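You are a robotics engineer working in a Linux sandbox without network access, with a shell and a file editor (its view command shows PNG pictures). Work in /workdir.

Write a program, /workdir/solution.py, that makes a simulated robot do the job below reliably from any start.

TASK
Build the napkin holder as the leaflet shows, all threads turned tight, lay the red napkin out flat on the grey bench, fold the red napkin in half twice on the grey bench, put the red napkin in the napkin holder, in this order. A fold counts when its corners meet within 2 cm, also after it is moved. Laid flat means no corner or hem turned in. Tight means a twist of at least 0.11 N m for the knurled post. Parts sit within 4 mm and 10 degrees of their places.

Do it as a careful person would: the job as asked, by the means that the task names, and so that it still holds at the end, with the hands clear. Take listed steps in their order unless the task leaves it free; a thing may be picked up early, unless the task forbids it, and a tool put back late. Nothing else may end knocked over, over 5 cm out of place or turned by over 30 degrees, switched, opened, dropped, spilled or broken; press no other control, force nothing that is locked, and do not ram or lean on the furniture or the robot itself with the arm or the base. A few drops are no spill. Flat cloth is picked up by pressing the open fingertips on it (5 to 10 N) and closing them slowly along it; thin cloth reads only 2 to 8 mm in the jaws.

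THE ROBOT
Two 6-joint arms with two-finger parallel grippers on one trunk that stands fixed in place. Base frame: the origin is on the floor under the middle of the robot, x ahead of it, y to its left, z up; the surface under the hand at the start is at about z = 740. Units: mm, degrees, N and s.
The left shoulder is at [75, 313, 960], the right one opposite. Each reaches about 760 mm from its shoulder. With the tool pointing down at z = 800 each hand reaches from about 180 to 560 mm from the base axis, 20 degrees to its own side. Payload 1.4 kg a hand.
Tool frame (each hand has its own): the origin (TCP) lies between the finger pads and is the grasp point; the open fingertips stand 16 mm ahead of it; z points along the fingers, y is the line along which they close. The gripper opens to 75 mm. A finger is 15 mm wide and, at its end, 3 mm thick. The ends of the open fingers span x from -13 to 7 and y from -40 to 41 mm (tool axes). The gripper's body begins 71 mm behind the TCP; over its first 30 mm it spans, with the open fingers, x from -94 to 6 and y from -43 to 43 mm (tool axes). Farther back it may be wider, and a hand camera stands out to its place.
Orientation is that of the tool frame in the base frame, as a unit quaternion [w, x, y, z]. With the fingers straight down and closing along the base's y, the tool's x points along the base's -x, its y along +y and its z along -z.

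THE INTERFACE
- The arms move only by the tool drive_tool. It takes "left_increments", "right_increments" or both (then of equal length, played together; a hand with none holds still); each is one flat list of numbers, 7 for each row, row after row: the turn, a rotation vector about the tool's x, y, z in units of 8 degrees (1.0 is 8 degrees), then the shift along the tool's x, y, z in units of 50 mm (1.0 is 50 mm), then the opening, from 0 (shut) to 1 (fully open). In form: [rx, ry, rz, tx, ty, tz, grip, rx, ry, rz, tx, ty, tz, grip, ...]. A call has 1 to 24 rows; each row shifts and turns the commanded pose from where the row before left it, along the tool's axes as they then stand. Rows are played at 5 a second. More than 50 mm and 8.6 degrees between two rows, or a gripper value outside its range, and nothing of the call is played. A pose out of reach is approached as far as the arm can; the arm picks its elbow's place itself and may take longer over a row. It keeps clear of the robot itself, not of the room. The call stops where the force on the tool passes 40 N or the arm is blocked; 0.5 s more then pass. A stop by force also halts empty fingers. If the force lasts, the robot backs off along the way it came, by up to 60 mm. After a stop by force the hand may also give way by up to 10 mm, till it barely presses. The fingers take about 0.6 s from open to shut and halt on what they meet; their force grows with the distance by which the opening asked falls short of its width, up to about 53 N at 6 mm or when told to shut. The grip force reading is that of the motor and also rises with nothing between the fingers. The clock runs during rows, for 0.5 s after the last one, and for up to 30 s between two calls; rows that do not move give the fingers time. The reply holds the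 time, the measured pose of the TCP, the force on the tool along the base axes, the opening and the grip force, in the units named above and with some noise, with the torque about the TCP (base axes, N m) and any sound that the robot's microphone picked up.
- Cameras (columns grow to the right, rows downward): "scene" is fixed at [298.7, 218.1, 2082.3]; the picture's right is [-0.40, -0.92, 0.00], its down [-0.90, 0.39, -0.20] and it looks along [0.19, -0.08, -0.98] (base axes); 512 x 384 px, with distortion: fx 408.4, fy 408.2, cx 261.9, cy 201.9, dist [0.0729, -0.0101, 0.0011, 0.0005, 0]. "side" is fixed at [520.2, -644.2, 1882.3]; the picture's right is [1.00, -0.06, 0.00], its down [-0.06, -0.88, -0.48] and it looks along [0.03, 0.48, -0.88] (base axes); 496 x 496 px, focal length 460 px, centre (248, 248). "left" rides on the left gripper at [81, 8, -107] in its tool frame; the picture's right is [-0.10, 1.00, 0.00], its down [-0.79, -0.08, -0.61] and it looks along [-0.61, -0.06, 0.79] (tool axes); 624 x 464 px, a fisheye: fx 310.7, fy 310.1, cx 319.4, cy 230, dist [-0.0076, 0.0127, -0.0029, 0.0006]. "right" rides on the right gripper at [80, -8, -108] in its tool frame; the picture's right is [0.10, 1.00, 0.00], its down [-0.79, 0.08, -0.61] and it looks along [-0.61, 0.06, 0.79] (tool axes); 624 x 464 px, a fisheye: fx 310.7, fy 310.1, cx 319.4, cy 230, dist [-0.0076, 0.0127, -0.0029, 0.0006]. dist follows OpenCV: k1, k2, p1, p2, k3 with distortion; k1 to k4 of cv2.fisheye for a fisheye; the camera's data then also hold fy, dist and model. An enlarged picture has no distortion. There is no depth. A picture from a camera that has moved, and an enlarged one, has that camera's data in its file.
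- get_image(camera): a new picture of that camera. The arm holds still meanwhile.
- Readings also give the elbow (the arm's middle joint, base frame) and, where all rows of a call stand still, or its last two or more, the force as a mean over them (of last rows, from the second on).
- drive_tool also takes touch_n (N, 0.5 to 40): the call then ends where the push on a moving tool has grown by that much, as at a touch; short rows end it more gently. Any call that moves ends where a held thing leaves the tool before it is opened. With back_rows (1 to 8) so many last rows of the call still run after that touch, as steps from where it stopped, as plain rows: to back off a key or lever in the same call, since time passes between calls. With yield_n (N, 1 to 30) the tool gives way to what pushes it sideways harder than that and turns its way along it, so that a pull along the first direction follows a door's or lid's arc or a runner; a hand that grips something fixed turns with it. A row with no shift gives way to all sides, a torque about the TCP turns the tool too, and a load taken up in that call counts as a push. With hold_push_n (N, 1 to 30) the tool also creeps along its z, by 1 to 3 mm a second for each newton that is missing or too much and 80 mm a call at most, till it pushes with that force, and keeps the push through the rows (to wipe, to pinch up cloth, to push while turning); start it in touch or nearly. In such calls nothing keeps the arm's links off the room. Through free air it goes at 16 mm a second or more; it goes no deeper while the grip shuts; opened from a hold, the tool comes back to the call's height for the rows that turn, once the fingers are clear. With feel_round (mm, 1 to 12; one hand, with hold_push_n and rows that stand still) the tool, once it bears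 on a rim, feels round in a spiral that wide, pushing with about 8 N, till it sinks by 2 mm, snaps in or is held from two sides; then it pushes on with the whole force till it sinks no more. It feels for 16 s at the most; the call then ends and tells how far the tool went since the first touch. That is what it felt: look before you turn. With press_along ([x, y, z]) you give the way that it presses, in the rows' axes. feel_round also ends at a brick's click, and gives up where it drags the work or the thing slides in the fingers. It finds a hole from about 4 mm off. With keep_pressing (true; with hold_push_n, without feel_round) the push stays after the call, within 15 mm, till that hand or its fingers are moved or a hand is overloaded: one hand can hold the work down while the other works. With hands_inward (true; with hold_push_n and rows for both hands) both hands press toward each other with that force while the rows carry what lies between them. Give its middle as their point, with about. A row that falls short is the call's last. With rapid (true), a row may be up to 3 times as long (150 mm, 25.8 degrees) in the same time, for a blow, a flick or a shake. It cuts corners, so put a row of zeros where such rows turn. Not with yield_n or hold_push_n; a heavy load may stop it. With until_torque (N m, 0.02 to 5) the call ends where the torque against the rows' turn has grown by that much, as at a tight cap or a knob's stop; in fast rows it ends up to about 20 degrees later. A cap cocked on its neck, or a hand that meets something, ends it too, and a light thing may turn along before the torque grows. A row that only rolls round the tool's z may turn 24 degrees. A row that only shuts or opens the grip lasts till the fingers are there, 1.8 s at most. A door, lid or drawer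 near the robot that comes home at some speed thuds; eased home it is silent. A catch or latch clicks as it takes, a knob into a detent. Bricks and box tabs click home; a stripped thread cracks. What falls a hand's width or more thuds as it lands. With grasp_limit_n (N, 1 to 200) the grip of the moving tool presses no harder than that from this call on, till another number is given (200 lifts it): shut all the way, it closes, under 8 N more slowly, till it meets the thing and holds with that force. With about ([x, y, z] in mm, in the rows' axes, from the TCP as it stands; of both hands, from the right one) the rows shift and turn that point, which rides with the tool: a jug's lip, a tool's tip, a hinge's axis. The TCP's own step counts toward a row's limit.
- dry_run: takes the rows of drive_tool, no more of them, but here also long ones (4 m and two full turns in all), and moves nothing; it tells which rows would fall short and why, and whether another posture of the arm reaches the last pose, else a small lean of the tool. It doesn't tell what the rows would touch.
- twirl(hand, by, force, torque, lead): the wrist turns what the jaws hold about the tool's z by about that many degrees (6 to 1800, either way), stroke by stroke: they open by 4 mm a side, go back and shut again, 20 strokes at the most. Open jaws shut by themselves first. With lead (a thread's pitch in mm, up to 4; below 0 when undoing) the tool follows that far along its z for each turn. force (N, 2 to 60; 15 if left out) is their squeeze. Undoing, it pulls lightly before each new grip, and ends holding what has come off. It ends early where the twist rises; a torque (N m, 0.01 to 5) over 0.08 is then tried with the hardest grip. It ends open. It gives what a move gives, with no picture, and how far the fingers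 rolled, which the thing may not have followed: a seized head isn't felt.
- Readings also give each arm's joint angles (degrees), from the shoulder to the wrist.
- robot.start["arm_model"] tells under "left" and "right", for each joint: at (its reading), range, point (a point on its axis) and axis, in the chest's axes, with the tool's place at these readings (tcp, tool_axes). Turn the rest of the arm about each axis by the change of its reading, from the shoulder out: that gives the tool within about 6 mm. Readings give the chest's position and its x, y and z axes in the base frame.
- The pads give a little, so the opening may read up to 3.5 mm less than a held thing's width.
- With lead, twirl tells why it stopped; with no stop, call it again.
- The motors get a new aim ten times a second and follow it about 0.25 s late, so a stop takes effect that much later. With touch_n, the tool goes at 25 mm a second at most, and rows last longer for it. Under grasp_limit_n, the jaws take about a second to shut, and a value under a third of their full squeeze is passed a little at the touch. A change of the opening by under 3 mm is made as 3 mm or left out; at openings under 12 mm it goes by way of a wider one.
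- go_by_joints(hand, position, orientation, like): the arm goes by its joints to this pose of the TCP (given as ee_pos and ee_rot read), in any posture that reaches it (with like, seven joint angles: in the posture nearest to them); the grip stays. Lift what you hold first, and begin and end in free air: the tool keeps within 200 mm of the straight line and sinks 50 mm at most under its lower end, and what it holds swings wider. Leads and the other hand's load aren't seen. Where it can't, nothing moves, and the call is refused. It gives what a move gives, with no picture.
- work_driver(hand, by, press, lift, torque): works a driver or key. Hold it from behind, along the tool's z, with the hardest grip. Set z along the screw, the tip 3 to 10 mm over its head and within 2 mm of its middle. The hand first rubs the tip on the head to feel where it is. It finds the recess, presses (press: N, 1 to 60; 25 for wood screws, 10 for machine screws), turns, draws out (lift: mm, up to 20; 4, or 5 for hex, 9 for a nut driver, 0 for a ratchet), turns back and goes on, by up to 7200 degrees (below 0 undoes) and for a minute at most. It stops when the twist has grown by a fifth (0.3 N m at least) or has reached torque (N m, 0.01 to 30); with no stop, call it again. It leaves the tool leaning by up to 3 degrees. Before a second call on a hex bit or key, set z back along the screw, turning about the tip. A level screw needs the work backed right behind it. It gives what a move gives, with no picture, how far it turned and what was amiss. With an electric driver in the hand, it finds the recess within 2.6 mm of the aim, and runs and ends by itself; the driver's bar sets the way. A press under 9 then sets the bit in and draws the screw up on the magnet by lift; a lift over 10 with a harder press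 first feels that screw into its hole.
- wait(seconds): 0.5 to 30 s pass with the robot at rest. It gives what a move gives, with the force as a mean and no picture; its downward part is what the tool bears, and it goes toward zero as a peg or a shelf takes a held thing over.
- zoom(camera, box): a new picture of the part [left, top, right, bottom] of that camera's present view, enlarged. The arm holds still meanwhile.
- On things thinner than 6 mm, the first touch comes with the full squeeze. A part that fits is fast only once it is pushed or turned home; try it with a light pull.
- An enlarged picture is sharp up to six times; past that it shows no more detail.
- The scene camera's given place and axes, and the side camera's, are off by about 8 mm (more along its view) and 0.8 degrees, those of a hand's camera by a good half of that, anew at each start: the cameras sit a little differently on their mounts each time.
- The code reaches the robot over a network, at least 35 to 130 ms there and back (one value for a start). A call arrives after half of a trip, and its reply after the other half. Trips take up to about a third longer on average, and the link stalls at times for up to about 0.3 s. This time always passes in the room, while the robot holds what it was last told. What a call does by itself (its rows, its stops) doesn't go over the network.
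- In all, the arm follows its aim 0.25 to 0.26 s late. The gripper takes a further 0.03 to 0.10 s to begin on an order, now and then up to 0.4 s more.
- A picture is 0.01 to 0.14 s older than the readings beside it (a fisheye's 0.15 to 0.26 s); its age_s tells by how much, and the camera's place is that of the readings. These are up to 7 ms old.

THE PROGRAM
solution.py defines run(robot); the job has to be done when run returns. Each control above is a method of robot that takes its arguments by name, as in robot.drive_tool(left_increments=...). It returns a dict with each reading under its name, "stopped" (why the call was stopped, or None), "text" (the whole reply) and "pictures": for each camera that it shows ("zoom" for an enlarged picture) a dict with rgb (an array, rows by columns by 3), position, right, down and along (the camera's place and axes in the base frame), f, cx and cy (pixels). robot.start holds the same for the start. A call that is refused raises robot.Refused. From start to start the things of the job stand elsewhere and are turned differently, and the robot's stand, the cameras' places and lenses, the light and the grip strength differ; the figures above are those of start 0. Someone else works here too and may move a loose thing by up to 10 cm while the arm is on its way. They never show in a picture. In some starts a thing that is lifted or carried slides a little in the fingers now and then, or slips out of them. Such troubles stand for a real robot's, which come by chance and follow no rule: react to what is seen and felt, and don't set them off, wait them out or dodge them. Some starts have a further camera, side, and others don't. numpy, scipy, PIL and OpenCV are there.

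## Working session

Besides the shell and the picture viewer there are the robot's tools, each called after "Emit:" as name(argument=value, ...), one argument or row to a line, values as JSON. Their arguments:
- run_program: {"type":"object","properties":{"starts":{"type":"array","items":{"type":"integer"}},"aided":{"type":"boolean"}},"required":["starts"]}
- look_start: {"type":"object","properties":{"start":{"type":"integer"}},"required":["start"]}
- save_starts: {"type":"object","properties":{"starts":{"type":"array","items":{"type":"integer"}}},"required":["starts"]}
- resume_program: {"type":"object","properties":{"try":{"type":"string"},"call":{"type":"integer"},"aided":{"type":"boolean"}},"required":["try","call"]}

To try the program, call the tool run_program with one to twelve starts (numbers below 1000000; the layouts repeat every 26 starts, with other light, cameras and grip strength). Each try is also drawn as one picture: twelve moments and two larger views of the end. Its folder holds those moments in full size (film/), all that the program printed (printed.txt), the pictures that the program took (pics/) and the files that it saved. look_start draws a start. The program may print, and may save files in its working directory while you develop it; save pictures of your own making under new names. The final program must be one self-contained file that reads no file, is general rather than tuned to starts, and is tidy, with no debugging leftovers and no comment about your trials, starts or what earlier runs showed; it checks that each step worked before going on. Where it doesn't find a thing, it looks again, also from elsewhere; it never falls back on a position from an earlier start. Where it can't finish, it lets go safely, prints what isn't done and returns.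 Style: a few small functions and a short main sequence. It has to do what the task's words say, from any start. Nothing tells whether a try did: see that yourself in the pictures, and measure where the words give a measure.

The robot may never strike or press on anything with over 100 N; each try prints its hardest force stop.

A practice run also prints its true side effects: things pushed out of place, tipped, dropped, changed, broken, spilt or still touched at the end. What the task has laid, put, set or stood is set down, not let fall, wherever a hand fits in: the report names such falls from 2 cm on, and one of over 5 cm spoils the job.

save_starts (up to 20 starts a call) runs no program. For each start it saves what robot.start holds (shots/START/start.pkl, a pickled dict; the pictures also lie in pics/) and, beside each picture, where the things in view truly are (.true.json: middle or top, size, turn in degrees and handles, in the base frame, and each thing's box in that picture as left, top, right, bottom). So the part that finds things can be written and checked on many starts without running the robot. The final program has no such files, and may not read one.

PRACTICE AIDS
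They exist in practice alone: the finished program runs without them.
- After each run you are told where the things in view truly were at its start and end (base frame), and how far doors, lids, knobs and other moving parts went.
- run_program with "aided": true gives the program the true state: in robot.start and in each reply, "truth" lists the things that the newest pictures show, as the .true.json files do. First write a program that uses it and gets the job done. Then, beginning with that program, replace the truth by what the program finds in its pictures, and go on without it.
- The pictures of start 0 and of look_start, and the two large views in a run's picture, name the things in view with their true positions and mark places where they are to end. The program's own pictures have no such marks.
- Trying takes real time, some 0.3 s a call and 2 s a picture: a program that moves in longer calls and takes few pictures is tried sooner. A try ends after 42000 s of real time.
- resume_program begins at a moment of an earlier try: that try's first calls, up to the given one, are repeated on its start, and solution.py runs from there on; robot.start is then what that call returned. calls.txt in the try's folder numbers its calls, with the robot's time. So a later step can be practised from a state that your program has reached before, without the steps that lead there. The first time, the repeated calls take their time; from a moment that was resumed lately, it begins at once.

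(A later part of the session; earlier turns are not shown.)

```bash
cd /workdir && cat src/f_assemble.py tests/asm1.py dev/devtail.py
```

```text
# ---------------------------------------------------------------- taking parts and passing them on

LOOK_BACK = 70.0
RUN_IN = (0.0, 12.0, 30.0, LOOK_BACK)
MEETING_PLACES = box((340, 410), (-50, 30, 110), (870, 920))
ALL_ATTITUDES = attitudes(range(0, 106, 15))
SCREW_SQUEEZE, TIGHT = 36.0, 0.19  # N, and N m


class Lost(Failed):
    """A part is not where it should be, or not in the fingers."""


def backed(tools, by):
    return tools @ shift(z=-by)


def seat_margins(room, part, holder):
    """For each turn of a part and each of its last grips, the margin of reach and room at its seat."""
    hand, kind = room.rig.right, part.kind
    tools = (holder @ part.seat @ kind.turns)[:, None] @ kind.grips[:kind.last]
    slack = np.minimum(hand.slack(tools), hand.slack(moved(tools, 45 * Z)))
    gaps = room.clearance(hand, inv(holder @ inv(room.holder)) @ tools, kind.widths[0] + 12, [part], other=False, load=False)
    return np.minimum(slack, 3 * gaps.reshape(slack.shape))


def seating_grips(room, part):
    """The numbers of the grips with which the right hand can seat a part, and how good each is."""
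    kind, margins = part.kind, seat_margins(room, part, room.holder).max(0)
    upright = -kind.grips[:kind.last, 2, 2]
    numbers = np.flatnonzero(margins > min(4, margins.max() - 1))
    return numbers, (np.minimum(margins, 8) + 40 * (upright - 1))[numbers]


def gaps_beside(kind, grasp, width, numbers):
    """For some grips, the least gap to a hand that holds the part, while the one comes in and the other goes."""
    grips, taken = grasp @ kind.grips[numbers], kind.widths[0]
    moments = [(backed(grips, b), taken + 12, width) for b in RUN_IN] + [(grips, taken, width)]
    moments += [(shift(z=b) @ grips, taken, width + 10) for b in (0, 15, 40)]
    return np.min([ball_gap(place_balls(tools, hand_balls(theirs)), hand_balls(mine)) for tools, theirs, mine in moments], 0)


def plan_meeting(room, giver, part, grasp, width, numbers, merits):
    """The best (score, giver's pose, taker's grip) for passing a part on."""
    taker, kind = room.rig.other(giver), part.kind
    gaps = gaps_beside(kind, grasp, width, numbers)
    numbers, merits = numbers[gaps > 2], (merits + 1.5 * np.minimum(gaps, 8) - 6)[gaps > 2]
    best = (-np.inf, None, None)
    tools = (np.array([pose(p) for p in MEETING_PLACES])[:, None] @ ALL_ATTITUDES).reshape(-1, 4, 4) @ pose(-carry(grasp, kind.middle))
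    own = np.minimum(giver.slack(tools), giver.slack(backed(tools, 50)))
    tools, own = tools[own > 7][::2], own[own > 7][::2]
    theirs = (tools @ grasp)[:, None] @ kind.grips[numbers]
    slack = np.minimum(own[:, None], np.minimum(taker.slack(theirs), taker.slack(backed(theirs, LOOK_BACK))))
    downward = -(theirs @ taker.mount)[..., 2, 2]
    scores = np.where(slack > 4, np.minimum(slack, 14) + merits + 8 * downward, -np.inf)
    for i, k in zip(*np.unravel_index(np.argsort(-scores, None)[:400:5], scores.shape)):
        if scores[i, k] <= best[0]:
            break
        mine, look = arm_balls(giver, tools[i], width), backed(theirs[i, k], LOOK_BACK)
        big = mine[mine[:, 3] > 15]
        gap = min(ball_gap(balls[balls[:, 3] > 15], big) for balls in (arm_balls(taker, t, JAW_SPAN) for t in (theirs[i, k], look)))
        gap = min(gap, room.clearance(giver, [tools[i], backed(tools[i], 50)], other=False, load=False).min() - 10,
                  room.clearance(taker, [theirs[i, k], look], JAW_SPAN, [part], other=False).min() - 10)
        middle = carry(tools[i] @ grasp, kind.middle)
        behind = middle + np.outer(np.arange(30, 330, 25), unit(middle - at(look @ taker.mount)))
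        backdrop = min(ball_gap(np.c_[behind, np.zeros(len(behind))], big), *(block.distance(behind).min() for block in TRUNK))
        score = scores[i, k] + min(gap - 12, 0) + 0.3 * min(backdrop - 30, 0)
        if gap > 2 and score > best[0]:
            best = (score, tools[i], numbers[k])
    return best


def pick_margins(room, hand, part):
    """For each of a part's grips, the margin of reach and room where the part lies, and the opening to come with."""
    kind = part.kind
    tools = part.pose @ kind.grips
    slack = np.minimum(hand.slack(tools) - 2, np.minimum(hand.slack(backed(tools, LOOK_BACK)), hand.slack(moved(tools, 50 * Z))))
    margins, openings = np.full(len(tools), -np.inf), kind.widths + 14
    for width, spare in itertools.product(set(kind.widths), (14, 8)):
        some = np.flatnonzero((kind.widths == width) & (slack > 1) & (tools[:, 2, 2] < -0.3))
        gaps = np.min([room.clearance(hand, backed(tools[some], b), width + spare if b < LOOK_BACK else width + 30, [part], other=False) - 0.1 * b
                       for b in RUN_IN], 0)
        margin = np.minimum(np.minimum(0.7 * slack[some], 2 * gaps + 4), 6) - (14 - spare) / 3 - 2 * (kind.depths[some] > 11)
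        openings[some] = np.where(margin > margins[some], width + spare, openings[some])
        margins[some] = np.maximum(margin, margins[some])
    return margins, openings


def choose_pick(room, hand, part, wanted):
    """The best (score, grip, opening) for picking a part up, so that it can go on to one of the wanted grips of the right hand."""
    kind, (numbers, merits) = part.kind, wanted
    margins, openings = pick_margins(room, hand, part)
    turning = np.array([apart(hand.aim, t)[1] for t in part.pose @ kind.grips])
    near = norm(at(hand.aim) - part.middle) < 150
    margins = margins - 2 * (part.pose @ kind.grips)[:, 2, 2] - near * turning / 12
    best, tried = (-np.inf, None, None), 0
    for n in np.argsort(-margins):
        if margins[n] < -3 or margins[n] <= best[0] or tried == 12:
            break
        score = margins[n]
        if hand is room.rig.right:
            score += 0 if n in numbers else -6
        elif gaps_beside(kind, inv(kind.grips[n]), kind.widths[n], numbers).max() > 3.5:
            tried += 1
            score += min(0, plan_meeting(room, hand, part, inv(kind.grips[n]), kind.widths[n], numbers, merits)[0] / 4 - 5)
        else:
            continue
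        if score > best[0]:
            best = (score, n, openings[n])
    return best


def close_on(room, hand, part, number, opening):
    """Run in along the fingers and grip a part."""
    tool, width = part.pose @ part.kind.grips[number], part.kind.widths[number]
    hand.go(backed(tool, 28), opening=opening)
    hand.settle(backed(tool, 28), 1.5, 3)
    hand.go(hand.aim @ shift(z=26), 9)
    hand.settle(tool, 0.8, 4)
    if not width - 5 < hand.jaws(0) < width + 3:
        hand.jaws(opening)
        hand.go(backed(tool, LOOK_BACK))
        raise Lost(f"the {hand.name} hand missed a {part.kind.name}")
    grasp = inv(hand.pose) @ part.pose
    hand.part, hand.grasp = part, shift(y=-carry(grasp, at(part.kind.grips[number]))[1]) @ grasp


def lift_out(room, hand, part):
    """Lift a gripped part; one that lies under something is drawn out sideways first."""
    ways = [[70 * Z]]
    if abs(part.pose[2, 2]) < 0.6:
        ways += [[5 * Z, 5 * Z + far * turn(Z, a)[:3, 0], 70 * Z + far * turn(Z, a)[:3, 0]] for far in (15, 35, 60) for a in range(0, 360, 30)]

    def path(way):
        stops = [hand.aim] + [moved(hand.aim, by) for by in way]
        return [p for a, b in zip(stops, stops[1:]) for p in hand.line(b, 9, a)]

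    def merit(way):
        poses = np.array(path(way))
        gaps = room.clearance(hand, moved(poses, 3 * Z), hand.width, other=False)
        return np.minimum(gaps - 2.5, 0).sum() + np.minimum(hand.slack(poses), 0).sum() - 0.1 * len(poses)

    hand.follow(path(max(ways, key=merit)))


def check_grasp(room, hand):
    """See how the part sits in the fingers."""
    part = hand.part
    if hand.width > 1:
        view = hand.picture()
        if any(measure(room, part, view, (mm, 0.5, mm), (3, 2.5 * mm, 3), hand.pose) for mm in (2, 7)):
            hand.grasp = inv(hand.pose) @ part.pose
        return
    hand.part = None
    raise Lost(f"a {part.kind.name} slipped out of the {hand.name} hand")


def pick_up(room, part):
    """Take a loose part with the hand that can best; returns that hand."""
    wanted = seating_grips(room, part)
    hand = max(room.rig.hands, key=lambda h: choose_pick(room, h, part, wanted)[0])
    park(room, room.rig.other(hand))
    seen = None
    for _ in range(4):
        score, number, opening = choose_pick(room, hand, part, wanted)
        print("   pick", hand.name, score, number, opening)
        if number is None:
            raise Failed(f"no hand can get at a {part.kind.name}")
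        look = backed(part.pose @ part.kind.grips[number], LOOK_BACK)
        if seen and np.all(np.array(apart(look, hand.pose)) < (25, 17)):
            close_on(room, hand, part, number, opening)
            lift_out(room, hand, part)
            check_grasp(room, hand)
            return hand
        travel(room, hand, look, opening + 16)
        seen = measure(room, part, hand.picture(), (6, 6, 3), 8)
        if not seen:
            raise Lost(f"a {part.kind.name} is not where it was")
    raise Lost(f"a {part.kind.name} does not lie still")


def pass_on(room, giver, numbers, merits):
    """Give the held part to the other hand, which takes it with one of some grips."""
    part, taker = giver.part, room.rig.other(giver)
    score, tool, number = plan_meeting(room, giver, part, giver.grasp, giver.width, numbers, merits)
    print("   meeting", score, number)
    if tool is None:
        raise Failed(f"the hands cannot pass a {part.kind.name} on")
    park(room, taker)
    travel(room, giver, tool)
    check_grasp(room, giver)
    opening = part.kind.widths[number] + 12
    travel(room, taker, backed(part.pose @ part.kind.grips[number], LOOK_BACK), opening + 20)
    giver.part = None
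    try:
        if not measure(room, part, taker.picture(), 6, 1.5):
            raise Lost(f"the {taker.name} hand does not see the {part.kind.name}")
        close_on(room, taker, part, number, opening)
    except Lost:
        giver.part = part
        raise
    if giver.jaws(giver.width + 10) < giver.opening - 4:
        giver.jaws(0)
        release(room, taker)
        giver.part = part
        raise Lost("the fingers of the two hands are in each other's way")
    giver.go(backed(giver.aim, 50))
    park(room, giver)
    check_grasp(room, taker)


# ---------------------------------------------------------------- seating the parts

def sight_seat(room, part):
    """See how the part sits in the right hand and where the holder is from there; returns the holder's pose."""
    hand, kind = room.rig.right, part.kind
    view = hand.picture()
    near = room.rig.zoom(view, np.r_[carry(part.pose, kind.points), carry(room.holder @ part.seat, box((-20, 20), (-20, 20), (0,)))], 104)
    middle, camera = pose(part.middle, hand.pose), [view.tool, hand.mount]
    holder, held = Unknown(room.holder, (5, 5, 2), (0.5, 0.5, 1.5)), Unknown(middle, (2, 0.5, 2), (3, 4, 3))
    body = [held, inv(middle) @ part.pose]
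    hiding = own_hand(view, camera) + [(body, kind.solids)] + [([holder, p.seat], p.kind.solids) for p in room.parts if p.fast]
    sights = [Sight(view, camera, [holder], HOLDER, hiding), Sight(near, camera, [holder], HOLDER + STUDS, hiding),
              Sight(near, camera, body, kind.solids, own_hand(view, camera))]
    fit(sights[:1], [holder], NEAR_SEARCH)
    fit(sights, [holder, held], (20, 14, 10, 7, 5, 3, 2))
    shares = [s.matched() / max(20, s.expected) for s in sights]
    trace(sights, f"seat {np.round(shares, 2)}")
    if shares[0] < 0.5:
        raise Lost("the holder is not where it was")
    if shares[2] > 0.5:
        part.pose = resolve(body)
        hand.grasp = inv(hand.pose) @ part.pose
    return holder.value


def over_seat(room, part):
    """Bring the held part close over its seat; returns the seat's pose as the hand sees it."""
    hand, kind = room.rig.right, part.kind
    tools = room.holder @ part.seat @ kind.turns @ inv(hand.grasp)
    slack = np.minimum(hand.slack(tools), hand.slack(moved(tools, 45 * Z)))
    inward = unit(at(room.holder) - at(room.holder @ part.seat)) @ -tools[:, :3, 0].T
    unwound = (kind is POST) * np.minimum(0, 30 - hand.joints(tools)[:, 5])
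    turned = part.seat @ kind.turns[np.argmax(np.minimum(slack, 8) + inward + 0.1 * unwound)]
    seat = room.holder @ turned
    travel(room, hand, moved(seat @ inv(hand.grasp), (kind.mouth + 35) * Z))
    check_grasp(room, hand)
    for height in (18, 6):
        hand.go(moved(seat @ inv(hand.grasp), (kind.mouth + height) * Z), 15)
        hand.settle(moved(seat @ inv(hand.grasp), (kind.mouth + height) * Z))
        seat = sight_seat(room, part) @ turned
    return seat


def push_in(room, part, seat, depth, force=4.0):
    """Lower the held part into its seat, feeling round till its foot gets down to `depth`; returns the aim that holds it there."""
    hand, kind = room.rig.right, part.kind
    above = moved(seat @ inv(hand.grasp), (kind.mouth + 2.5) * Z)
    hand.settle(above, 0.5)
    down = moved(hand.aim, -(kind.mouth + 1) * Z)
    hand.follow(hand.line(down, 4) + [hand.pushing(down, -force * Z, at(hand.grasp))] * 2)
    for radius in (0, 2.5, 4, 6, None):
        print("   push", kind.name, radius, untwist(inv(seat) @ part.pose), hand.force)
        off = at(part.pose) - at(seat)
        if off[2] < depth:
            return down
        if radius is not None:
            down = moved(down, -off * [1, 1, 0])
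            circle = [moved(down, radius * turn(Z, a)[:3, 0]) for a in range(0, 720, 60) if radius]
            hand.follow([hand.pushing(p, -force * Z, at(hand.grasp)) for p in circle + [down] * 2])
    hand.go(moved(above, 30 * Z))
    raise Lost(f"a {kind.name} does not go into its seat")


def release(room, hand, spare=10.0):
    hand.part = None
    hand.jaws(hand.width + spare, grasp_limit_n=200)
    hand.go(backed(hand.aim, 45))


def strokes(hand, top):
    """The longest run of poses in which the hand can roll round a post's head."""
    rolls = np.array([top @ turn(Z, a) for a in np.arange(0, 720, 7.5)])
    good = (hand.slack(rolls) > 2) & (np.abs(hand.joints(rolls)[:, 5]) < 100)
    runs = [list(run) for ok, run in itertools.groupby(range(len(rolls)), good.__getitem__) if ok]
    return rolls[max(runs, key=len, default=[])[:24]]


def screw_on(room, part, seat):
    """Turn a post down its stud till the jaws slip round its head; their squeeze limits the torque."""
    hand, head = room.rig.right, part.kind.widths[0]
    down = push_in(room, part, seat, 5.5)
    stroke = strokes(hand, seat @ shift(z=54) @ DOWN)
    now = np.argmin([apart(hand.aim, t)[1] for t in stroke])
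    hand.part, turned, tight = None, 7.5 * (len(stroke) - 1 - now), False
    hand.follow([down, *stroke[now:]])
    while not tight and turned < 2400:
        hand.jaws(head + 11)
        now = np.argmin([apart(hand.aim, t)[1] for t in stroke])
        hand.follow([*stroke[now::-3], stroke[0]], rapid=True)
        hand.settle(stroke[0], 1.0, 3)
        if hand.jaws(0, grasp_limit_n=SCREW_SQUEEZE if turned < 1500 else 200) < head - 5:
            raise Lost("a post came off its stud")
        hand.follow([stroke[1], stroke[2], stroke[2]])
        lag = hand.joints(hand.aim)[5] - hand.joints(hand.pose)[5]
        tight = (room.rig.reply["right_moment"][2] + JOINT_STIFFNESS[5] * (lag - 0.5)) / 2 > TIGHT
        print("   stroke", turned, round(lag, 2), room.rig.reply["right_moment"][2], untwist(inv(stroke[2]) @ hand.pose)[:3])
        if not tight:
            hand.follow(stroke[3:], until_torque=0.2)
        turned += apart(stroke[0], hand.pose)[1]
    release(room, hand)
    if not tight:
        raise Failed("a post does not get tight")


def press_home(room, part, seat, force):
    hand = room.rig.right
    down = push_in(room, part, seat, part.kind.mouth - 3.5)
    for f in np.arange(10, force + 1, 5):
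        stop = hand.follow([hand.pushing(down, -f * Z, at(hand.grasp))] * 2)
        print("   press", f, stop, untwist(inv(seat) @ part.pose), hand.force, room.rig.reply["text"].split("chest axes")[1][52:])
    hand.go(down, 20)
    release(room, hand)
@guard
def run(robot):
    room = surveyed(robot); rig = room.rig
    park(room, *rig.hands); find_clutter(room); list_parts(room)
    say('off', [(at(getattr(room, n))[:2] - things(rig, m)[0].get('centre', things(rig, m)[0].get('top'))[:2]).round(1).tolist() for n, m in (('holder', 'napkin holder'), ('board', 'rail board'))])
    for part in room.parts[:2]: search(room, part)
    checkpoint(room, 'found')
    for part in room.parts:
        hand = pick_up(room, part)
        pass_on(room, hand, *seating_grips(room, part)); checkpoint(room, 'passed')
        seat = over_seat(room, part); checkpoint(room, 'over', seat)
        if part.kind is POST: screw_on(room, part, seat)
        else: press_home(room, part, seat, 30 if part.kind is RAIL else 10)
        part.fast, part.pose = True, room.holder @ part.seat
        checkpoint(room, 'done'); clock(room, part.kind.name)
    park(room, *rig.hands); checkpoint(room, 'built')


import pickle as _pk, time as _tm
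np.set_printoptions(precision=1, suppress=True, linewidth=170)
class _Log:
    """dev wrapper: records every call"""
    def __init__(s, robot):
        s._r = robot; s.start = robot.start; s.Refused = robot.Refused; s.n = 0; s.last = robot.start; s.truth = robot.start.get('truth', [])
        s.f = open('calls.pkl', 'wb'); _pk.dump(('start', {}, robot.start), s.f); s.t0 = _tm.time()
    def __getattr__(s, name):
        def call(**k):
            r = getattr(s._r, name)(**k); s.n += 1; s.last = r
            if 'truth' in r: s.truth = r['truth']
            _pk.dump((name, k, r), s.f); s.f.flush()
            if r.get('stopped'): print('   [%d stopped] %s' % (s.n, r['stopped'][:150]))
            for key in r:
                if 'sound' in key or 'heard' in key: print('   [%d %s] %s' % (s.n, key, r[key]))
            return r
        return call
def things(rig, name):
    return [t for t in rig.robot.truth if t['name'] == name]
class _P(_pk.Pickler):
    def persistent_id(s, o):
        if isinstance(o, _Log): return 'robot'
        if isinstance(o, type) and globals().get(o.__name__) is o: return 'G:' + o.__name__
    def reducer_override(s, o):
        if globals().get(type(o).__name__) is type(o) and not isinstance(o, _Log):
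            d = dict(o.__dict__)
            if isinstance(o, View): d['tones'] = {}
            return (object.__new__, (type(o),), d)
        return NotImplemented
def checkpoint(room, name, extra=None):
    n = room.rig.robot.n
    with open(f'ck_{n}.pkl', 'wb') as f: _P(f).dump((room, extra, n))
    print(f'[checkpoint {name}: call {n}]')
def restore(robot, run, n):
    class U(_pk.Unpickler):
        def persistent_load(s, i): return robot if i == 'robot' else globals()[i[2:]]
    room, extra, robot.n = U(open(f'/workdir/runs/{run}/ck_{n}.pkl', 'rb')).load()
    return room, extra
def keep(view, name):
    cv2.imwrite(name + '.png', view.rgb[..., ::-1])
    d = {k: v for k, v in view.__dict__.items() if k not in ('tones', 'hand')}; d['hand'] = view.hand.name if view.hand else None
    _pk.dump(d, open(name + '.pk', 'wb'))
import os as _os
def start_no(): return int(_os.getcwd().split('start')[-1].split('_')[0])
def surveyed(robot):
    """dev: survey with cache per start number"""
    path = f'/workdir/cache/{start_no()}.pkl'
    room = Room(robot); rig = room.rig
    if _os.path.exists(path):
        d = _pk.load(open(path, 'rb'))
        room.bench, room.holder, room.board, rig.scene_pose = d['room']
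        for h in rig.hands: h.offsets, h.base, h.mount = d[h.name]
        for h in rig.hands: h.follow(h.arc(rest_pose(h)) + [rest_pose(h)])
    else:
        survey(room)
        _pk.dump({'room': (room.bench, room.holder, room.board, rig.scene_pose), **{h.name: (h.offsets, h.base, h.mount) for h in rig.hands}}, open(path, 'wb'))
    robot.get_image(camera='scene')
    t = [t for t in robot.truth if t['name'] == 'napkin holder' and 'centre' in t]
    b = [t for t in robot.truth if t['name'] == 'rail board']
    room.off = np.zeros(3)
    if t: room.off[:2] = (at(room.holder) - t[0]['centre'])[:2] if not b else ((at(room.holder) - t[0]['centre'] + at(room.board) - b[0]['centre']) / 2)[:2]
    return room
def true_corners(room):
    room.rig.robot.get_image(camera='scene')
    n = things(room.rig, 'red napkin')[0]
    return np.array(n['own_corners']) + room.off, n['lies_open']
def see(room, name=None, low=(180, -330), high=(760, 400)):
    rig = room.rig; v = rig.overview()
    if not hasattr(room, 'grey'):
        P = Plan(v, 740, (0, -900), (1000, 600), 10.0); room.grey = np.median(P.logs[P.seen & within(P.points, room.bench, BENCH_SIZE / 2)], 0)
    z = rig.zoom(v, box((low[0], high[0]), (low[1], high[1]), (740,)))
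    z.truth = [t for t in rig.robot.truth if t['name'] == 'red napkin']; z.grey = room.grey; z.off = room.off
    if name: keep(z, name)
    return Cloth(room, z)
def clock(room, what):
    print(f'{what}: sim {room.rig.reply["time"]:.0f} real {_tm.time() - room.rig.robot.t0:.0f} call {room.rig.robot.n}')
import traceback as _tb, builtins as _bi
_logf = open('log.txt', 'w')
def print(*a, **k):
    _bi.print(*a, file=_logf, flush=True)
def say(*a):
    print(*a); _bi.print(*a)
def guard(f):
    def run(robot):
        try: f(_Log(robot))
        except Exception as e:
            print(_tb.format_exc()); say('EXC', repr(e)[:150], [f'{x.name}:{x.lineno}' for x in _tb.extract_tb(e.__traceback__)[-4:]])
    return run
def lane(room):
    h = carry(room.holder, HOLDER[0].points)[:, 1].max(); b = carry(room.board, BOARD[0].points)[:, 1].min()
    return carry(room.bench, (-BENCH_SIZE[0] / 2, 0, 0))[0], (h + b) / 2
_tn = [0]
def trace(sights, name):
    sights = sights if isinstance(sights, list) else [sights]
    for v in {id(s.view): s.view for s in sights}.values():
        im = v.rgb.copy()
        for s in sights:
            if s.view is not v: continue
            for u in v.pixels(s.contour(4.0)[0]): cv2.circle(im, tuple(int(a * 16) for a in u), 14, (255, 0, 255), -1, cv2.LINE_AA, 4)
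            if len(s.rays):
                for u, o in zip(v.pixels(s.rays), np.abs(s.misses()) < 2.5 * s.noise): cv2.circle(im, tuple(int(a * 16) for a in u), 14, (0, 255, 0) if o else (255, 0, 0), -1, cv2.LINE_AA, 4)
        cv2.putText(im, f'{_tn[0]} {name}', (4, v.size[1] - 8), 0, 0.7, (255, 255, 0), 2)
        cv2.imwrite(f't{_tn[0]:03d}.jpg', im[..., ::-1]); print(f'   t{_tn[0]} {name}'); _tn[0] += 1
def truth_of(room, part):
    name = {'post': 'knurled post', 'rail': 'wire rail'}.get(part.kind.name, part.kind.name)
    c = [t for t in things(room.rig, name) if 'centre' in t]
    if not c: return 'no truth'
    t = min(c, key=lambda t: norm(t['centre'] + room.off - part.middle))
    return f"err {part.middle - t['centre'] - room.off} tilt {np.degrees(np.arccos(part.pose[2, 2])):.0f}/{t['tilt']}"
```

```bash
cd /workdir && cat src/g_cloth.py src/h_handling.py src/i_drape.py tests/common.py tests/fling1.py tests/fold3.py
```

```text
# ---------------------------------------------------------------- seeing the napkin

CLOTH_Z = BENCH_Z + 2


class Cloth:
    """The napkin's outline on the bench, as seen in one picture."""

    def __init__(self, room, view, z=CLOTH_Z, cell=1.0):
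        corners = view.on_level(box((0, view.size[0] - 1), (0, view.size[1] - 1), (0,))[:, :2], z)
        self.plan = plan = Plan(view, z, np.maximum(corners.min(0)[:2], (0, -900)), np.minimum(corners.max(0)[:2], (1000, 600)), cell)
        logs = plan.logs - room.grey
        self.red = red = (logs[..., 0] - logs[..., 1]) * plan.seen
        yellow = logs[..., 1] - logs[..., 2]
        strong = np.uint8((red > 0.4) & (red > 1.8 * yellow))
        strong = cv2.morphologyEx(strong, cv2.MORPH_OPEN, disc(1.5 / cell))
        mask = cv2.morphologyEx(strong, cv2.MORPH_CLOSE, disc(14 / cell))
        mask |= cv2.dilate(mask, disc(5 / cell)) & cv2.morphologyEx(np.uint8((red > 0.1) & (red > yellow)), cv2.MORPH_OPEN, disc(2 / cell)) & (logs.mean(-1) > -0.1) & (red < 0.3)
        contours = cv2.findContours(mask, cv2.RETR_EXTERNAL, cv2.CHAIN_APPROX_NONE)[0]
        if not contours:
            raise Failed("the napkin is not in sight")
        contour = max(contours, key=cv2.contourArea)
        self.mask = cv2.drawContours(np.zeros_like(mask), [contour], 0, 1, -1)
        self.depth = cv2.distanceTransform(self.mask, cv2.DIST_L2, 5) * cell
        self.area = self.mask.sum() * cell ** 2
        line = plan.place(contour[:, 0, ::-1])
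        gone = np.r_[0, np.cumsum(norm(np.diff(ndimage.gaussian_filter1d(line, 2, axis=0, mode="wrap"), axis=0)))]
        self.outline = np.stack([np.interp(np.arange(0, gone[-1]), gone, c) for c in line.T], -1)
        self.centre = plan.place(np.argwhere(self.mask).mean(0))

    def read(self, image, points):
        cells = self.plan.cells(points)[..., ::-1]
        return sample(np.float32(image), cells.reshape(-1, 1, 2)).reshape(cells.shape[:-1])

    def tips(self, arm=26):
        """The outline's outward kinks: (place, direction inward, angle)."""
        ahead, behind = (unit(np.roll(self.outline, s, 0) - self.outline) for s in (-arm, arm))
        angle = np.degrees(np.arccos(np.clip((ahead * behind).sum(1), -1, 1)))
        inward = unit(ahead + behind)
        angle[self.read(self.mask, self.outline + 8 * inward) < 0.5] = 180
        found = []
        for i in np.flatnonzero((angle == ndimage.minimum_filter1d(angle, arm, mode="wrap")) & (angle < 150)):
            sides = [np.take(self.outline, i + s * np.arange(5, arm + 4), 0, mode="wrap") for s in (1, -1)]
            ways = [unit(side[-8:].mean(0) - side[:8].mean(0)) for side in sides]
            meet = np.linalg.lstsq(np.c_[ways[0], -ways[1]], sides[1].mean(0) - sides[0].mean(0), rcond=None)[0]
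            place = sides[0].mean(0) + meet[0] * ways[0]
            if norm(place - self.outline[i]) < 7:
                found.append((place, unit(ways[0] + ways[1]), np.degrees(np.arccos(ways[0] @ ways[1]))))
            else:
                found.append((self.outline[i], inward[i], angle[i]))
        return found


# ---------------------------------------------------------------- handling the napkin

FINGER_END = 16.0
ARM_STIFFNESS = 0.55  # N per mm


def leaning(hand, point, pitch, wrist):
    """The tool pose at a point, leaning outward by `pitch`, with the last two joints at `wrist`."""
    local = turn(Y, -pitch) @ turn(X, hand.side * (wrist[0] + hand.offsets[4] - 90)) @ turn(Z, hand.side * (wrist[1] + hand.offsets[5])) @ DOWN
    reach, offset = point - hand.base - shoulder(hand.side), local[:3, :3] @ WRIST_IN_TOOL
    return pose(point, turn(Z, heading(reach) + np.degrees(np.arcsin(np.clip(offset[1] / norm(reach[:2]), -1, 1)))) @ local)


def pitch_of(hand, tool):
    q = hand.joints(tool) + hand.offsets
    return 180 - q[1:4].sum()


def upright(hand, point, wrist=None, pitch=0.0, slack=4.0):
    """The reachable tool pose at a point whose outward lean is nearest to `pitch`."""
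    wrist = hand.joints(hand.aim)[4:] if wrist is None else wrist
    pitches = sorted(np.arange(-60, 140, 2.5), key=lambda p: abs(p - pitch))
    tools = np.array([leaning(hand, point, p, wrist) for p in pitches])
    room = hand.slack(tools)
    return tools[np.argmax(room >= min(slack, room.max()))]


def pinch_poses(hand, point, across):
    """Reachable tool poses that set both fingertips on a point of the bench, the most upright first."""
    tools = np.array([shift(point[0], point[1], CLOTH_Z) @ turn(Z, heading(across) + yaw) @ turn(Y, lean) @ DOWN @ shift(z=-FINGER_END)
                      for lean in (0, -10, 10, -20, 20, -30, 30, -40, 40) for yaw in (-90, 90)])
    return tools[hand.slack(tools) > 3]


def pinch(room, hand, tool, opening=30.0, press=7.0, steps=5):
    """Press the open fingertips on the cloth and close them."""
    travel(room, hand, moved(tool, 45 * Z), opening)
    hand.go(moved(tool, 6 * Z), 20)
    hand.settle(moved(tool, 6 * Z), 2.0, 2)
    hand.nudge(-8 * Z, 8)
    aim = hand.aim
    widths = [opening] * 3 + list(np.linspace(opening, 0, steps + 1)[1:]) + [0] * 3
    room.rig.drive({hand: [(aim @ shift(0.05 * (i % 2)), w) for i, w in enumerate(widths)]}, hold_push_n=press)
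    hand.command = hand.read @ shift(z=press / ARM_STIFFNESS)


def resync(*hands):
    for hand in hands:
        hand.command = hand.read.copy()


def sweep(rig, stops, step=30.0, **options):
    """Move hands together through poses, given as equally long lists."""
    paths = {hand: [] for hand in stops}
    last = {hand: hand.aim for hand in stops}
    for goals in zip(*stops.values()):
        count = max(len(hand.line(goal, step, last[hand])) for hand, goal in zip(stops, goals))
        for hand, goal in zip(stops, goals):
            paths[hand] += [(blend(last[hand], goal, (i + 1) / count), hand.opening) for i in range(count)]
            last[hand] = goal
    return rig.drive(paths, **options)


def tow(rig, ways, wrists=None, pitch=0.0, step=30.0):
    """Carry pinched cloth along polygons, one for each hand; on the first leg the hands turn to `wrists` and `pitch`."""
    stops = {hand: np.r_[[at(hand.aim)], way] for hand, way in ways.items()}
    gone = np.r_[0, np.cumsum(np.max([norm(np.diff(way, axis=0)) for way in stops.values()], 0) + 1e-3)]
    marks = np.concatenate([np.linspace(a, b, int((b - a) / step) + 2)[1:] for a, b in zip(gone, gone[1:])])
    for hand, way in stops.items():
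        points = np.stack([np.interp(marks, gone, c) for c in way.T], -1)
        first = np.r_[hand.joints(hand.aim)[4:], pitch_of(hand, hand.aim)]
        last = np.r_[wrists[hand] if wrists else first[:2], first[2] if pitch is None else pitch]
        angles = first + np.minimum(marks / gone[1], 1)[:, None] * (last - first)
        stops[hand] = [upright(hand, p, a[:2], a[2]) for p, a in zip(points, angles)]
    return sweep(rig, stops, step + 5)


def let_go(room, *hands, opening=30.0):
    room.rig.drive({hand: [(hand.aim, opening)] * 2 + [(p, opening) for p in hand.line(upright(hand, at(hand.aim) + 70 * Z, pitch=pitch_of(hand, hand.aim)), 25)] for hand in hands})


NAPKIN = 360.0


def pinch_places(cloth, tip, opening):
    """(middle, closing direction) of the pinch nearest to a tip that has both fingertips on the cloth."""
    place, inward = tip[:2]
    across = np.array([-inward[1], inward[0]])
    spots = place + np.array([a * inward + b * across for a in range(6, 70, 2) for b in range(-20, 21, 2)])
    depth = np.minimum(*(cloth.read(cloth.depth, spots + s * opening / 2 * across) for s in (1, -1)))
    cost = norm(spots - place) + 1000 * (depth < 5)
    return spots[cost.argmin()], across


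def stretch(rig, most, lag=11.0):
    """Move the hands apart till the cloth between them is taut; returns their distance."""
    way = unit((at(rig.left.aim) - at(rig.right.aim)) * [1, 1, 0])

    def spans():
        return [(at(a) - at(b)) @ way for a, b in ((rig.left.aim, rig.right.aim), (rig.left.pose, rig.right.pose))]

    def widen(by):
        sweep(rig, {hand: [moved(hand.aim, hand.side * by / 2 * way)] for hand in rig.hands}, 10)

    widen(8)
    rest_lag = np.subtract(*spans())
    while spans()[0] < most:
        widen(min(24, most + 1 - spans()[0]))
        print('      stretch', np.round(spans(), 1), rig.left.force @ way, rig.right.force @ way, rig.left.width, rig.right.width)
        if np.subtract(*spans()) - rest_lag > lag:
            widen(spans()[1] - spans()[0])
            break
    return spans()[1]


SIDEWAYS = attitudes((45, 60, 75, 90, 105), 15)


def snatch_poses(room, hand, point, run_up=70.0):
    """Reachable, free tool poses that come at a point in the air from the side."""
    tools = SIDEWAYS.copy()
    tools[:, :3, 3] = point
    tools = tools[(hand.slack(tools) > 4) & (hand.slack(tools @ shift(z=-run_up)) > 3)]
    return tools[np.minimum(room.clearance(hand, tools, JAW_SPAN), room.clearance(hand, tools @ shift(z=-run_up), JAW_SPAN)) > 5]


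# ---------------------------------------------------------------- carrying the napkin by a ridge
# A ridge's pose lies on the bench under its middle, with y along the ridge and x toward the cloth that trails.

FINGERTIPS = np.array([0.0, 0.0, FINGER_END])
LEANS = np.arange(0, 101, 2.5)


def within_reach(hand, tools, most=14.0, slack=5.0):
    """The tool poses, leaning outward about the fingertips as far as the reach needs, by `most` from one to the next."""
    tools = np.asarray(tools)
    tips = tools[:, :3, 3] + tools[:, :3, :3] @ FINGERTIPS
    axes = unit(np.cross((tips - shoulder(hand.side)) * [1, 1, 0], Z))

    def leant(leans):
        turns = Rotation.from_rotvec((axes * leans[..., None]).reshape(-1, 3), degrees=True).as_matrix()
        out = np.tile(tools, (len(leans), 1, 1, 1))
        out[..., :3, :3] = turns.reshape(len(leans), -1, 3, 3) @ tools[:, :3, :3]
        out[..., :3, 3] = tips - out[..., :3, :3] @ FINGERTIPS
        return out

    room = hand.slack(leant(LEANS[:, None]))
    need = LEANS[np.argmax(room >= np.minimum(slack, room.max(0)), 0)]
    order = np.arange(len(need))
    return leant((need - most * np.abs(order[:, None] - order)).max(1)[None])[0]


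def ridge_grips(place):
    """Tool poses in a ridge's frame that pinch it at a place along it."""
    return [shift(y=place) @ turn(X, lean) @ turn(Z, yaw) @ DOWN @ pose(-FINGERTIPS)
            for lean in (0, 10, -10, 20, -20, 30, -30) for yaw in (90, -90)]


def drape_stops(start, end, depth):
    """Ridge poses that lift cloth to hang `depth` long and bring it over its place, and those that then pull it out."""
    hang = end @ shift(depth + 20)
    lift = [start @ shift(z=0.5 * depth)] + [blend(start, hang, share) @ shift(z=depth + 25) @ turn(Y, -15 * share) for share in (0, 0.33, 0.67, 1)]
    pull = [end @ shift(x * depth + 5, 0, z * depth) @ turn(Y, -lead)
            for x, z, lead in ((1.08, 0.92, 15), (0.6, 0.81, 18), (0.23, 0.47, 22), (0.07, 0.21, 26), (-0.02, 0.06, 30))]
    return lift, pull


def plan_drape(room, start, end, span, depth):
    """For each hand the pinch and the poses that follow, chosen for reach and room; and the margin that is left."""
    lift, pull = drape_stops(start, end, depth)
    best = (-np.inf, None)
    for ends in ((1, -1), (-1, 1)):
        ways = []
        for hand, sign in zip(room.rig.hands, ends):
            ways.append([])
            for grip in ridge_grips(sign * span / 2):
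                pinch = start @ shift(z=CLOTH_Z - BENCH_Z) @ grip
                if hand.slack(pinch) > 3:
                    tools = np.r_[[pinch], within_reach(hand, [stop @ grip for stop in lift + pull])]
                    margin = min(hand.slack(tools).min(), room.clearance(hand, tools + 8 * (shift(z=1) - np.eye(4)), 40, other=False).min() - 2)
                    ways[-1].append((margin, tools))
        for (a, left), (b, right) in itertools.product(*ways):
            if min(a, b) > max(best[0], -10):
                margin = min(a, b, hands_apart(room.rig, left, right).min() - 10)
                if margin > best[0] + 0.3:
                    best = (margin, dict(zip(room.rig.hands, (left, right))))
    return best


def hands_apart(rig, lefts, rights, width=40.0):
    """The gap between the two arms, for pairs of tool poses."""
    gaps = []
    for tools in zip(lefts, rights):
        a, b = (arm_balls(hand, tool, width) for hand, tool in zip(rig.hands, tools))
        a, b = a[a[:, 3] > 7], b[b[:, 3] > 7]
        gaps.append((norm(a[:, None, :3] - b[:, :3]) - a[:, 3:] - b[:, 3]).min())
    return np.array(gaps)
def down(p, yaw, pitch=0.0):
    return pose(p, turn(Y, pitch) @ turn(Z, yaw) @ DOWN)
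def report(room, name):
    park(room, *room.rig.hands); see(room, name); tc, o = true_corners(room); say(name, o, tc.round().tolist()); checkpoint(room, name); clock(room, name)
    return tc
def corners(room, what=''):
    tc, o = true_corners(room); say(what, o, tc.round().astype(int).tolist()); return tc
def sidez(room, name, pts):
    v = room.rig.picture('side'); u = np.clip(v.project(pts), 0, 495); a = u.min(0) - 10; b = u.max(0) + 10
    keep(View(room.rig.robot.zoom(camera='side', box=[int(max(a[0], 0)), int(max(a[1], 0)), int(min(b[0], 496)), int(min(b[1], 496))])['pictures']['zoom']), name)
def snapshot(h, name):
    keep(h.rig.zoom(h.picture(), carry(h.pose, box((-25, 25), (-50, 50), (16,)))), name)
def pinches(room, tools, opening, press, watch=None, rock=0.0, step=5.0, lift=True, cycles=1):
    rig = room.rig
    for h, t in tools.items(): travel(room, h, moved(t, 30 * Z), opening)
    sweep(rig, {h: [moved(t, 4 * Z)] for h, t in tools.items()}, 20); rig.settle({h: moved(t, 4 * Z) for h, t in tools.items()}, 1.5, 2)
    base = {h: moved(h.aim, -6 * Z) for h in tools}
    def aim(h, share=1.0, a=0.0): return h.pushing(rocked(base[h], a), -share * press * Z, TIP)
    rig.drive({h: [(aim(h, s, rock * s), opening) for s in (0, 0.3, 0.6, 1, 1)] for h in tools})
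    e1 = {h: untwist(inv(t) @ h.pose) for h, t in tools.items()}; f = {h: h.force for h in tools}
    if watch:
        for h in tools: snapshot(h, watch + h.name[0] + 'a')
    ws = list(np.linspace(opening, 0, int(round(opening / step)) + 1)[1:]); ws = [w for w in ws if w > 11]
    rocks = rock * np.cos(np.linspace(0, np.pi * cycles, len(ws) + 1)[1:])
    rig.drive({h: [(aim(h, 1, a) @ shift(0.6 * (i % 2)), v) for i, (v, a) in enumerate(zip(ws + [0, 0], [*rocks, 0, 0]))] for h in tools})
    for h, t in tools.items():
        if watch: snapshot(h, watch + h.name[0] + 'c')
        say(h.name, at(t)[:2].round(), 'o', opening, 'p', press, 'rock', rock, 'w', h.width); print(f[h], e1[h], untwist(inv(t) @ h.pose))
    ok = [h.width > 0.3 for h in tools]
    if not lift: rig.drive({h: [(aim(h) @ shift(0.6 * (i % 2)), v) for i, v in enumerate(np.linspace(13, opening, 4))] for h in tools})
    sweep(rig, {h: [base[h], moved(base[h], 30 * Z)] for h in tools}, 15)
    return ok
def hem_tool(h, p, across):
    t = pinch_poses(h, p, across); t = t[t[:, 2, 2] < t[0, 2, 2] + 0.001]
    return t[np.argmax(h.slack(t))]
def yaw_of(t): return heading(-t[:3, 0])
TIP = np.array([0, 0, 16.])
def rocked(t, a): return t @ pose(TIP) @ turn(X, a) @ pose(-TIP)
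def gaps(tc): return [round(float(norm(tc[a] - tc[b]))) for a, b in itertools.combinations(range(4), 2)]
def dry(rig, goals, opening=40):
    rows = {}
    for h, g in goals.items():
        s = untwist(inv(h.command) @ h.motors(g)); rows[h.name + '_increments'] = [float(v) for v in [*(s[3:] / 8), *(s[:3] / 50), opening / 75]]
    return rig.robot.dry_run(**rows)['text']
def tip_pose(p, yaw, lean): return shift(p[0], p[1], CLOTH_Z) @ turn(Z, yaw) @ turn(Y, -lean) @ DOWN @ shift(z=-FINGER_END)
def drape(room, plan, name, opening=40):
    rig = room.rig
    if not all(pinches(room, {h: t[0] for h, t in plan.items()}, opening, 12)): return False
    sweep(rig, {h: t[1:6] for h, t in plan.items()}, 40); rig.update(robot_of(rig).wait(seconds=1)); tc = corners(room, 'hang'); sidez(room, name + 'side', np.r_[tc, [at(h.pose) for h in plan]])
    sweep(rig, {h: t[6:7] for h, t in plan.items()})
    r = rig.drive({h: [(p, 0) for p in t[7:10]] for h, t in plan.items()}, rapid=True)
    sweep(rig, {h: t[10:] for h, t in plan.items()}); corners(room, f'down {r} {[h.width for h in plan]}')
    rig.drive({h: [(h.aim, 14), (h.aim @ shift(z=-15), 22), (h.aim @ shift(z=-40), 22)] for h in plan})
    sweep(rig, {h: [moved(h.aim, 40 * Z)] for h in plan})
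    return True
def robot_of(rig): return rig.robot
def tell(plan):
    say([(h.name, at(t[0])[:2].round().tolist(), round(heading(t[0][:3, 0])), [round(float(np.degrees(np.arccos(-p[2, 2])))) for p in t[[0, 5, -1]]], round(float(h.slack(t).min()))) for h, t in plan.items()])
def relink(room):
    for p in room.parts: p.kind = {'post': POST, 'rail': RAIL}.get(p.kind.name, PLATE); p.balls = p.kind.balls
def tp(room, name='knurled post'):
    room.rig.robot.get_image(camera='side'); return [(t['centre'], t['yaw'], t['tilt']) for t in things(room.rig, name) if 'centre' in t and t['centre'][1] < 0]
@guard
def run(robot):
    room, _ = restore(robot, '027_start2', 278); rig = room.rig
    R, L = rig.right, rig.left
    front, yc = lane(room); span = 355; H = 330
    def both(x, z): return {h: leaned(h, down((front + x, yc + h.side * span / 2, BENCH_Z + z), -90 * h.side, -0.12 * z), 8) for h in rig.hands}
    def go(*keys, step=30): return sweep(rig, {h: [both(*k)[h] for k in keys] for h in rig.hands}, step)
    def fling(name, keys, tail):
        go((200, 260), (keys[0][0] - 60, 390), (keys[0][0], 370), step=45); rig.update(robot.wait(seconds=1.0)); go(keys[0], step=15); rig.update(robot.wait(seconds=0.5)); corners(room, 'hang')
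        t0 = rig.reply['time']; r = rig.drive({h: [(p, 0) for p in lean_path(h, [down((front + x, yc + h.side * span / 2, BENCH_Z + z), -90 * h.side, -0.12 * z) for x, z in keys], 14, 8)[1:]] for h in rig.hands}, rapid=True)
        corners(room, f'{name} {r} {rig.reply["time"] - t0:.1f}'); go(*tail); corners(room, f'   {L.width} {R.width}'); see(room, name)
    fling('f1', [(450, 345), (320, 335), (195, 265), (105, 150), (60, 70)], [(40, 60)])
    fling('f2', [(450, 345), (400, 345), (280, 310), (170, 220), (90, 120), (60, 70)], [(40, 60)])
    fling('f3', [(450, 345), (380, 335), (310, 305), (240, 262), (175, 200), (115, 135), (60, 70)], [(40, 60)])
    fling('f4', [(400, 345), (265, 310), (160, 210), (85, 100)], [(40, 60)])
    checkpoint(room, 'down')
    go((30, 45), (42, 25), (52, 18), step=12); snapshot(L, 'l0'); snapshot(R, 'r0')
    rig.drive({h: [(moved(h.aim, -w / 2 * X), w) for w in (13, 26, 40, 55)] for h in rig.hands})
    sweep(rig, {h: [moved(h.aim, 60 * Z)] for h in rig.hands})
    report(room, 's3')
@guard
def run(robot):
    room, _ = restore(robot, '030_start2', 334); rig = room.rig
    R, L = rig.right, rig.left
    front, yc = lane(room); tc = corners(room)[:, :2]
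    e = unit(tc[0] + tc[3] - tc[1] - tc[2]); flat = flat_pose(*tc.mean(0), heading(e) - 90)
    m, plan = plan_drape(room, flat, flat_pose(front + 200, 40, -90) @ shift(-92), 340, 184); say(m); tell(plan)
    if not drape(room, plan, 'f1'): return
    tc = report(room, 'fold1'); say(gaps(tc)); tc = tc[:, :2]
    c = see(room); rect = cv2.minAreaRect(np.float32(c.outline)); say(rect)
    a = rect[2] + (0 if rect[1][0] > rect[1][1] else 90); strip = flat_pose(*rect[0], (a + 90) % 180 - 90)
    m, plan = plan_drape(room, strip, flat_pose(front + 40, 40, 0), min(rect[1]) - 28, 184); say(m); tell(plan)
    if not drape(room, plan, 'f2', 44): return
    tc = report(room, 'fold2'); say(gaps(tc))
```

```bash
cd /workdir && python3 build.py tests/common.py tests/asm1.py && ls runs | tail -5
```

```text
045_start9
046_start7
046_start9
047_start7
047_start9
```

Emit:
run_program(
  starts=[7,9],
  aided=true,
)

```text
start 7: the program ran to its end; ended at 177 s after 124 calls; force stops 0; side effects: none; picture: runs/048_start7/film.png
truly, at the start (base frame, mm): napkin holder middle [378.0, -262.0, 752.0], turned -8.0 degrees; name plate middle [306.0, 424.0, 769.0], turned -99.0 degrees; wire rail middle [492.0, 428.0, 778.0], turned -99.0 degrees; knurled post middle [431.0, 280.0, 751.0], turned 63.0 degrees; wire rail middle [480.0, 359.0, 778.0], turned -99.0 degrees; knurled post middle [402.0, 241.0, 751.0], turned -81.0 degrees; red napkin middle [360.0, 31.0, 759.0], its own corners [[412.0, 88.0, 740.0], [462.0, -13.0, 747.0], [355.0, -49.0, 741.0], [248.0, 133.0, 741.0]], 26% lying open; grey bench top [548.0, 30.0, 740.0], turned -90.0 degrees; napkin holder top [378.0, -262.0, 752.0], turned -8.0 degrees; rail board middle [432.0, 402.0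, 755.0], turned -99.0 degrees
truly, at the end (base frame, mm): napkin holder middle [378.0, -261.0, 752.0], turned -8.0 degrees; name plate middle [306.0, 424.0, 769.0], turned -99.0 degrees; wire rail middle [492.0, 428.0, 778.0], turned -99.0 degrees; knurled post middle [423.0, 300.0, 763.0], turned 77.0 degrees; wire rail middle [480.0, 359.0, 778.0], turned -99.0 degrees; knurled post middle [336.0, -124.0, 780.0], turned 123.0 degrees; red napkin middle [360.0, 31.0, 759.0], its own corners [[412.0, 88.0, 740.0], [462.0, -13.0, 747.0], [355.0, -49.0, 741.0], [248.0, 133.0, 741.0]], 26% lying open; grey bench top [548.0, 30.0, 740.0], turned -90.0 degrees; napkin holder top [378.0, -261.0, 752.0], turned -8.0 degrees; rail board middle [432.0, 402.0, 755.0], turned -99.0 degrees; teal t-shirt middle [782.0, 200.0, 781.0], its own corners (two of the hem, then the upper outer ends) [[738.0, 64.0, 742.0], [763.0, 200.0, 741.0], [859.0, 114.0, 743.0], [703.0, 130.0, 741.0]], the middle of its top edge [791.0, 339.0, 749.0], 13% lying open
off [[4.5, 5.8], [1.1, 9.9]]
EXC Lost('a post slipped out of the left hand') ['run:1895', 'run:1992', 'pick_up:1406', 'check_grasp:1388']

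start 9: the program ran to its end; ended at 55 s after 46 calls; force stops 0; side effects: nh post1 is still touched; picture: runs/048_start9/film.png
truly, at the start (base frame, mm): napkin holder middle [418.0, -387.0, 752.0], turned 17.0 degrees; name plate middle [310.0, 366.0, 769.0], turned -106.0 degrees; wire rail middle [496.0, 350.0, 778.0], turned -106.0 degrees; knurled post middle [395.0, 349.0, 760.0], turned 24.0 degrees; wire rail middle [477.0, 283.0, 778.0], turned -106.0 degrees; knurled post middle [515.0, 385.0, 758.0], turned 97.0 degrees; red napkin middle [368.0, 50.0, 757.0], its own corners [[406.0, 94.0, 740.0], [479.0, 15.0, 749.0], [350.0, -19.0, 741.0], [227.0, 154.0, 742.0]], 30% lying open; grey bench top [548.0, -20.0, 740.0], turned -90.0 degrees; napkin holder top [418.0, -387.0, 752.0], turned 17.0 degrees; rail board middle [433.0, 331.0, 755.0], turned -106.0 degrees
truly, at the end (base frame, mm): napkin holder middle [418.0, -387.0, 752.0], turned 17.0 degrees; name plate middle [310.0, 366.0, 769.0], turned -106.0 degrees; wire rail middle [496.0, 350.0, 778.0], turned -106.0 degrees; knurled post middle [395.0, 349.0, 760.0], turned 24.0 degrees; wire rail middle [477.0, 283.0, 778.0], turned -106.0 degrees; knurled post middle [331.0, -50.0, 867.0], turned 121.0 degrees; red napkin middle [368.0, 50.0, 757.0], its own corners [[406.0, 94.0, 740.0], [479.0, 15.0, 749.0], [350.0, -19.0, 741.0], [227.0, 154.0, 742.0]], 30% lying open; grey bench top [548.0, -20.0, 740.0], turned -90.0 degrees; napkin holder top [418.0, -387.0, 752.0], turned 17.0 degrees; rail board middle [433.0, 331.0, 755.0], turned -106.0 degrees
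off [[3.5, 1.5], [7.8, 9.0]]
EXC Lost("the fingers of the two hands are in each other's way") ['run:1895', 'run:1993', 'pass_on:1439']
```

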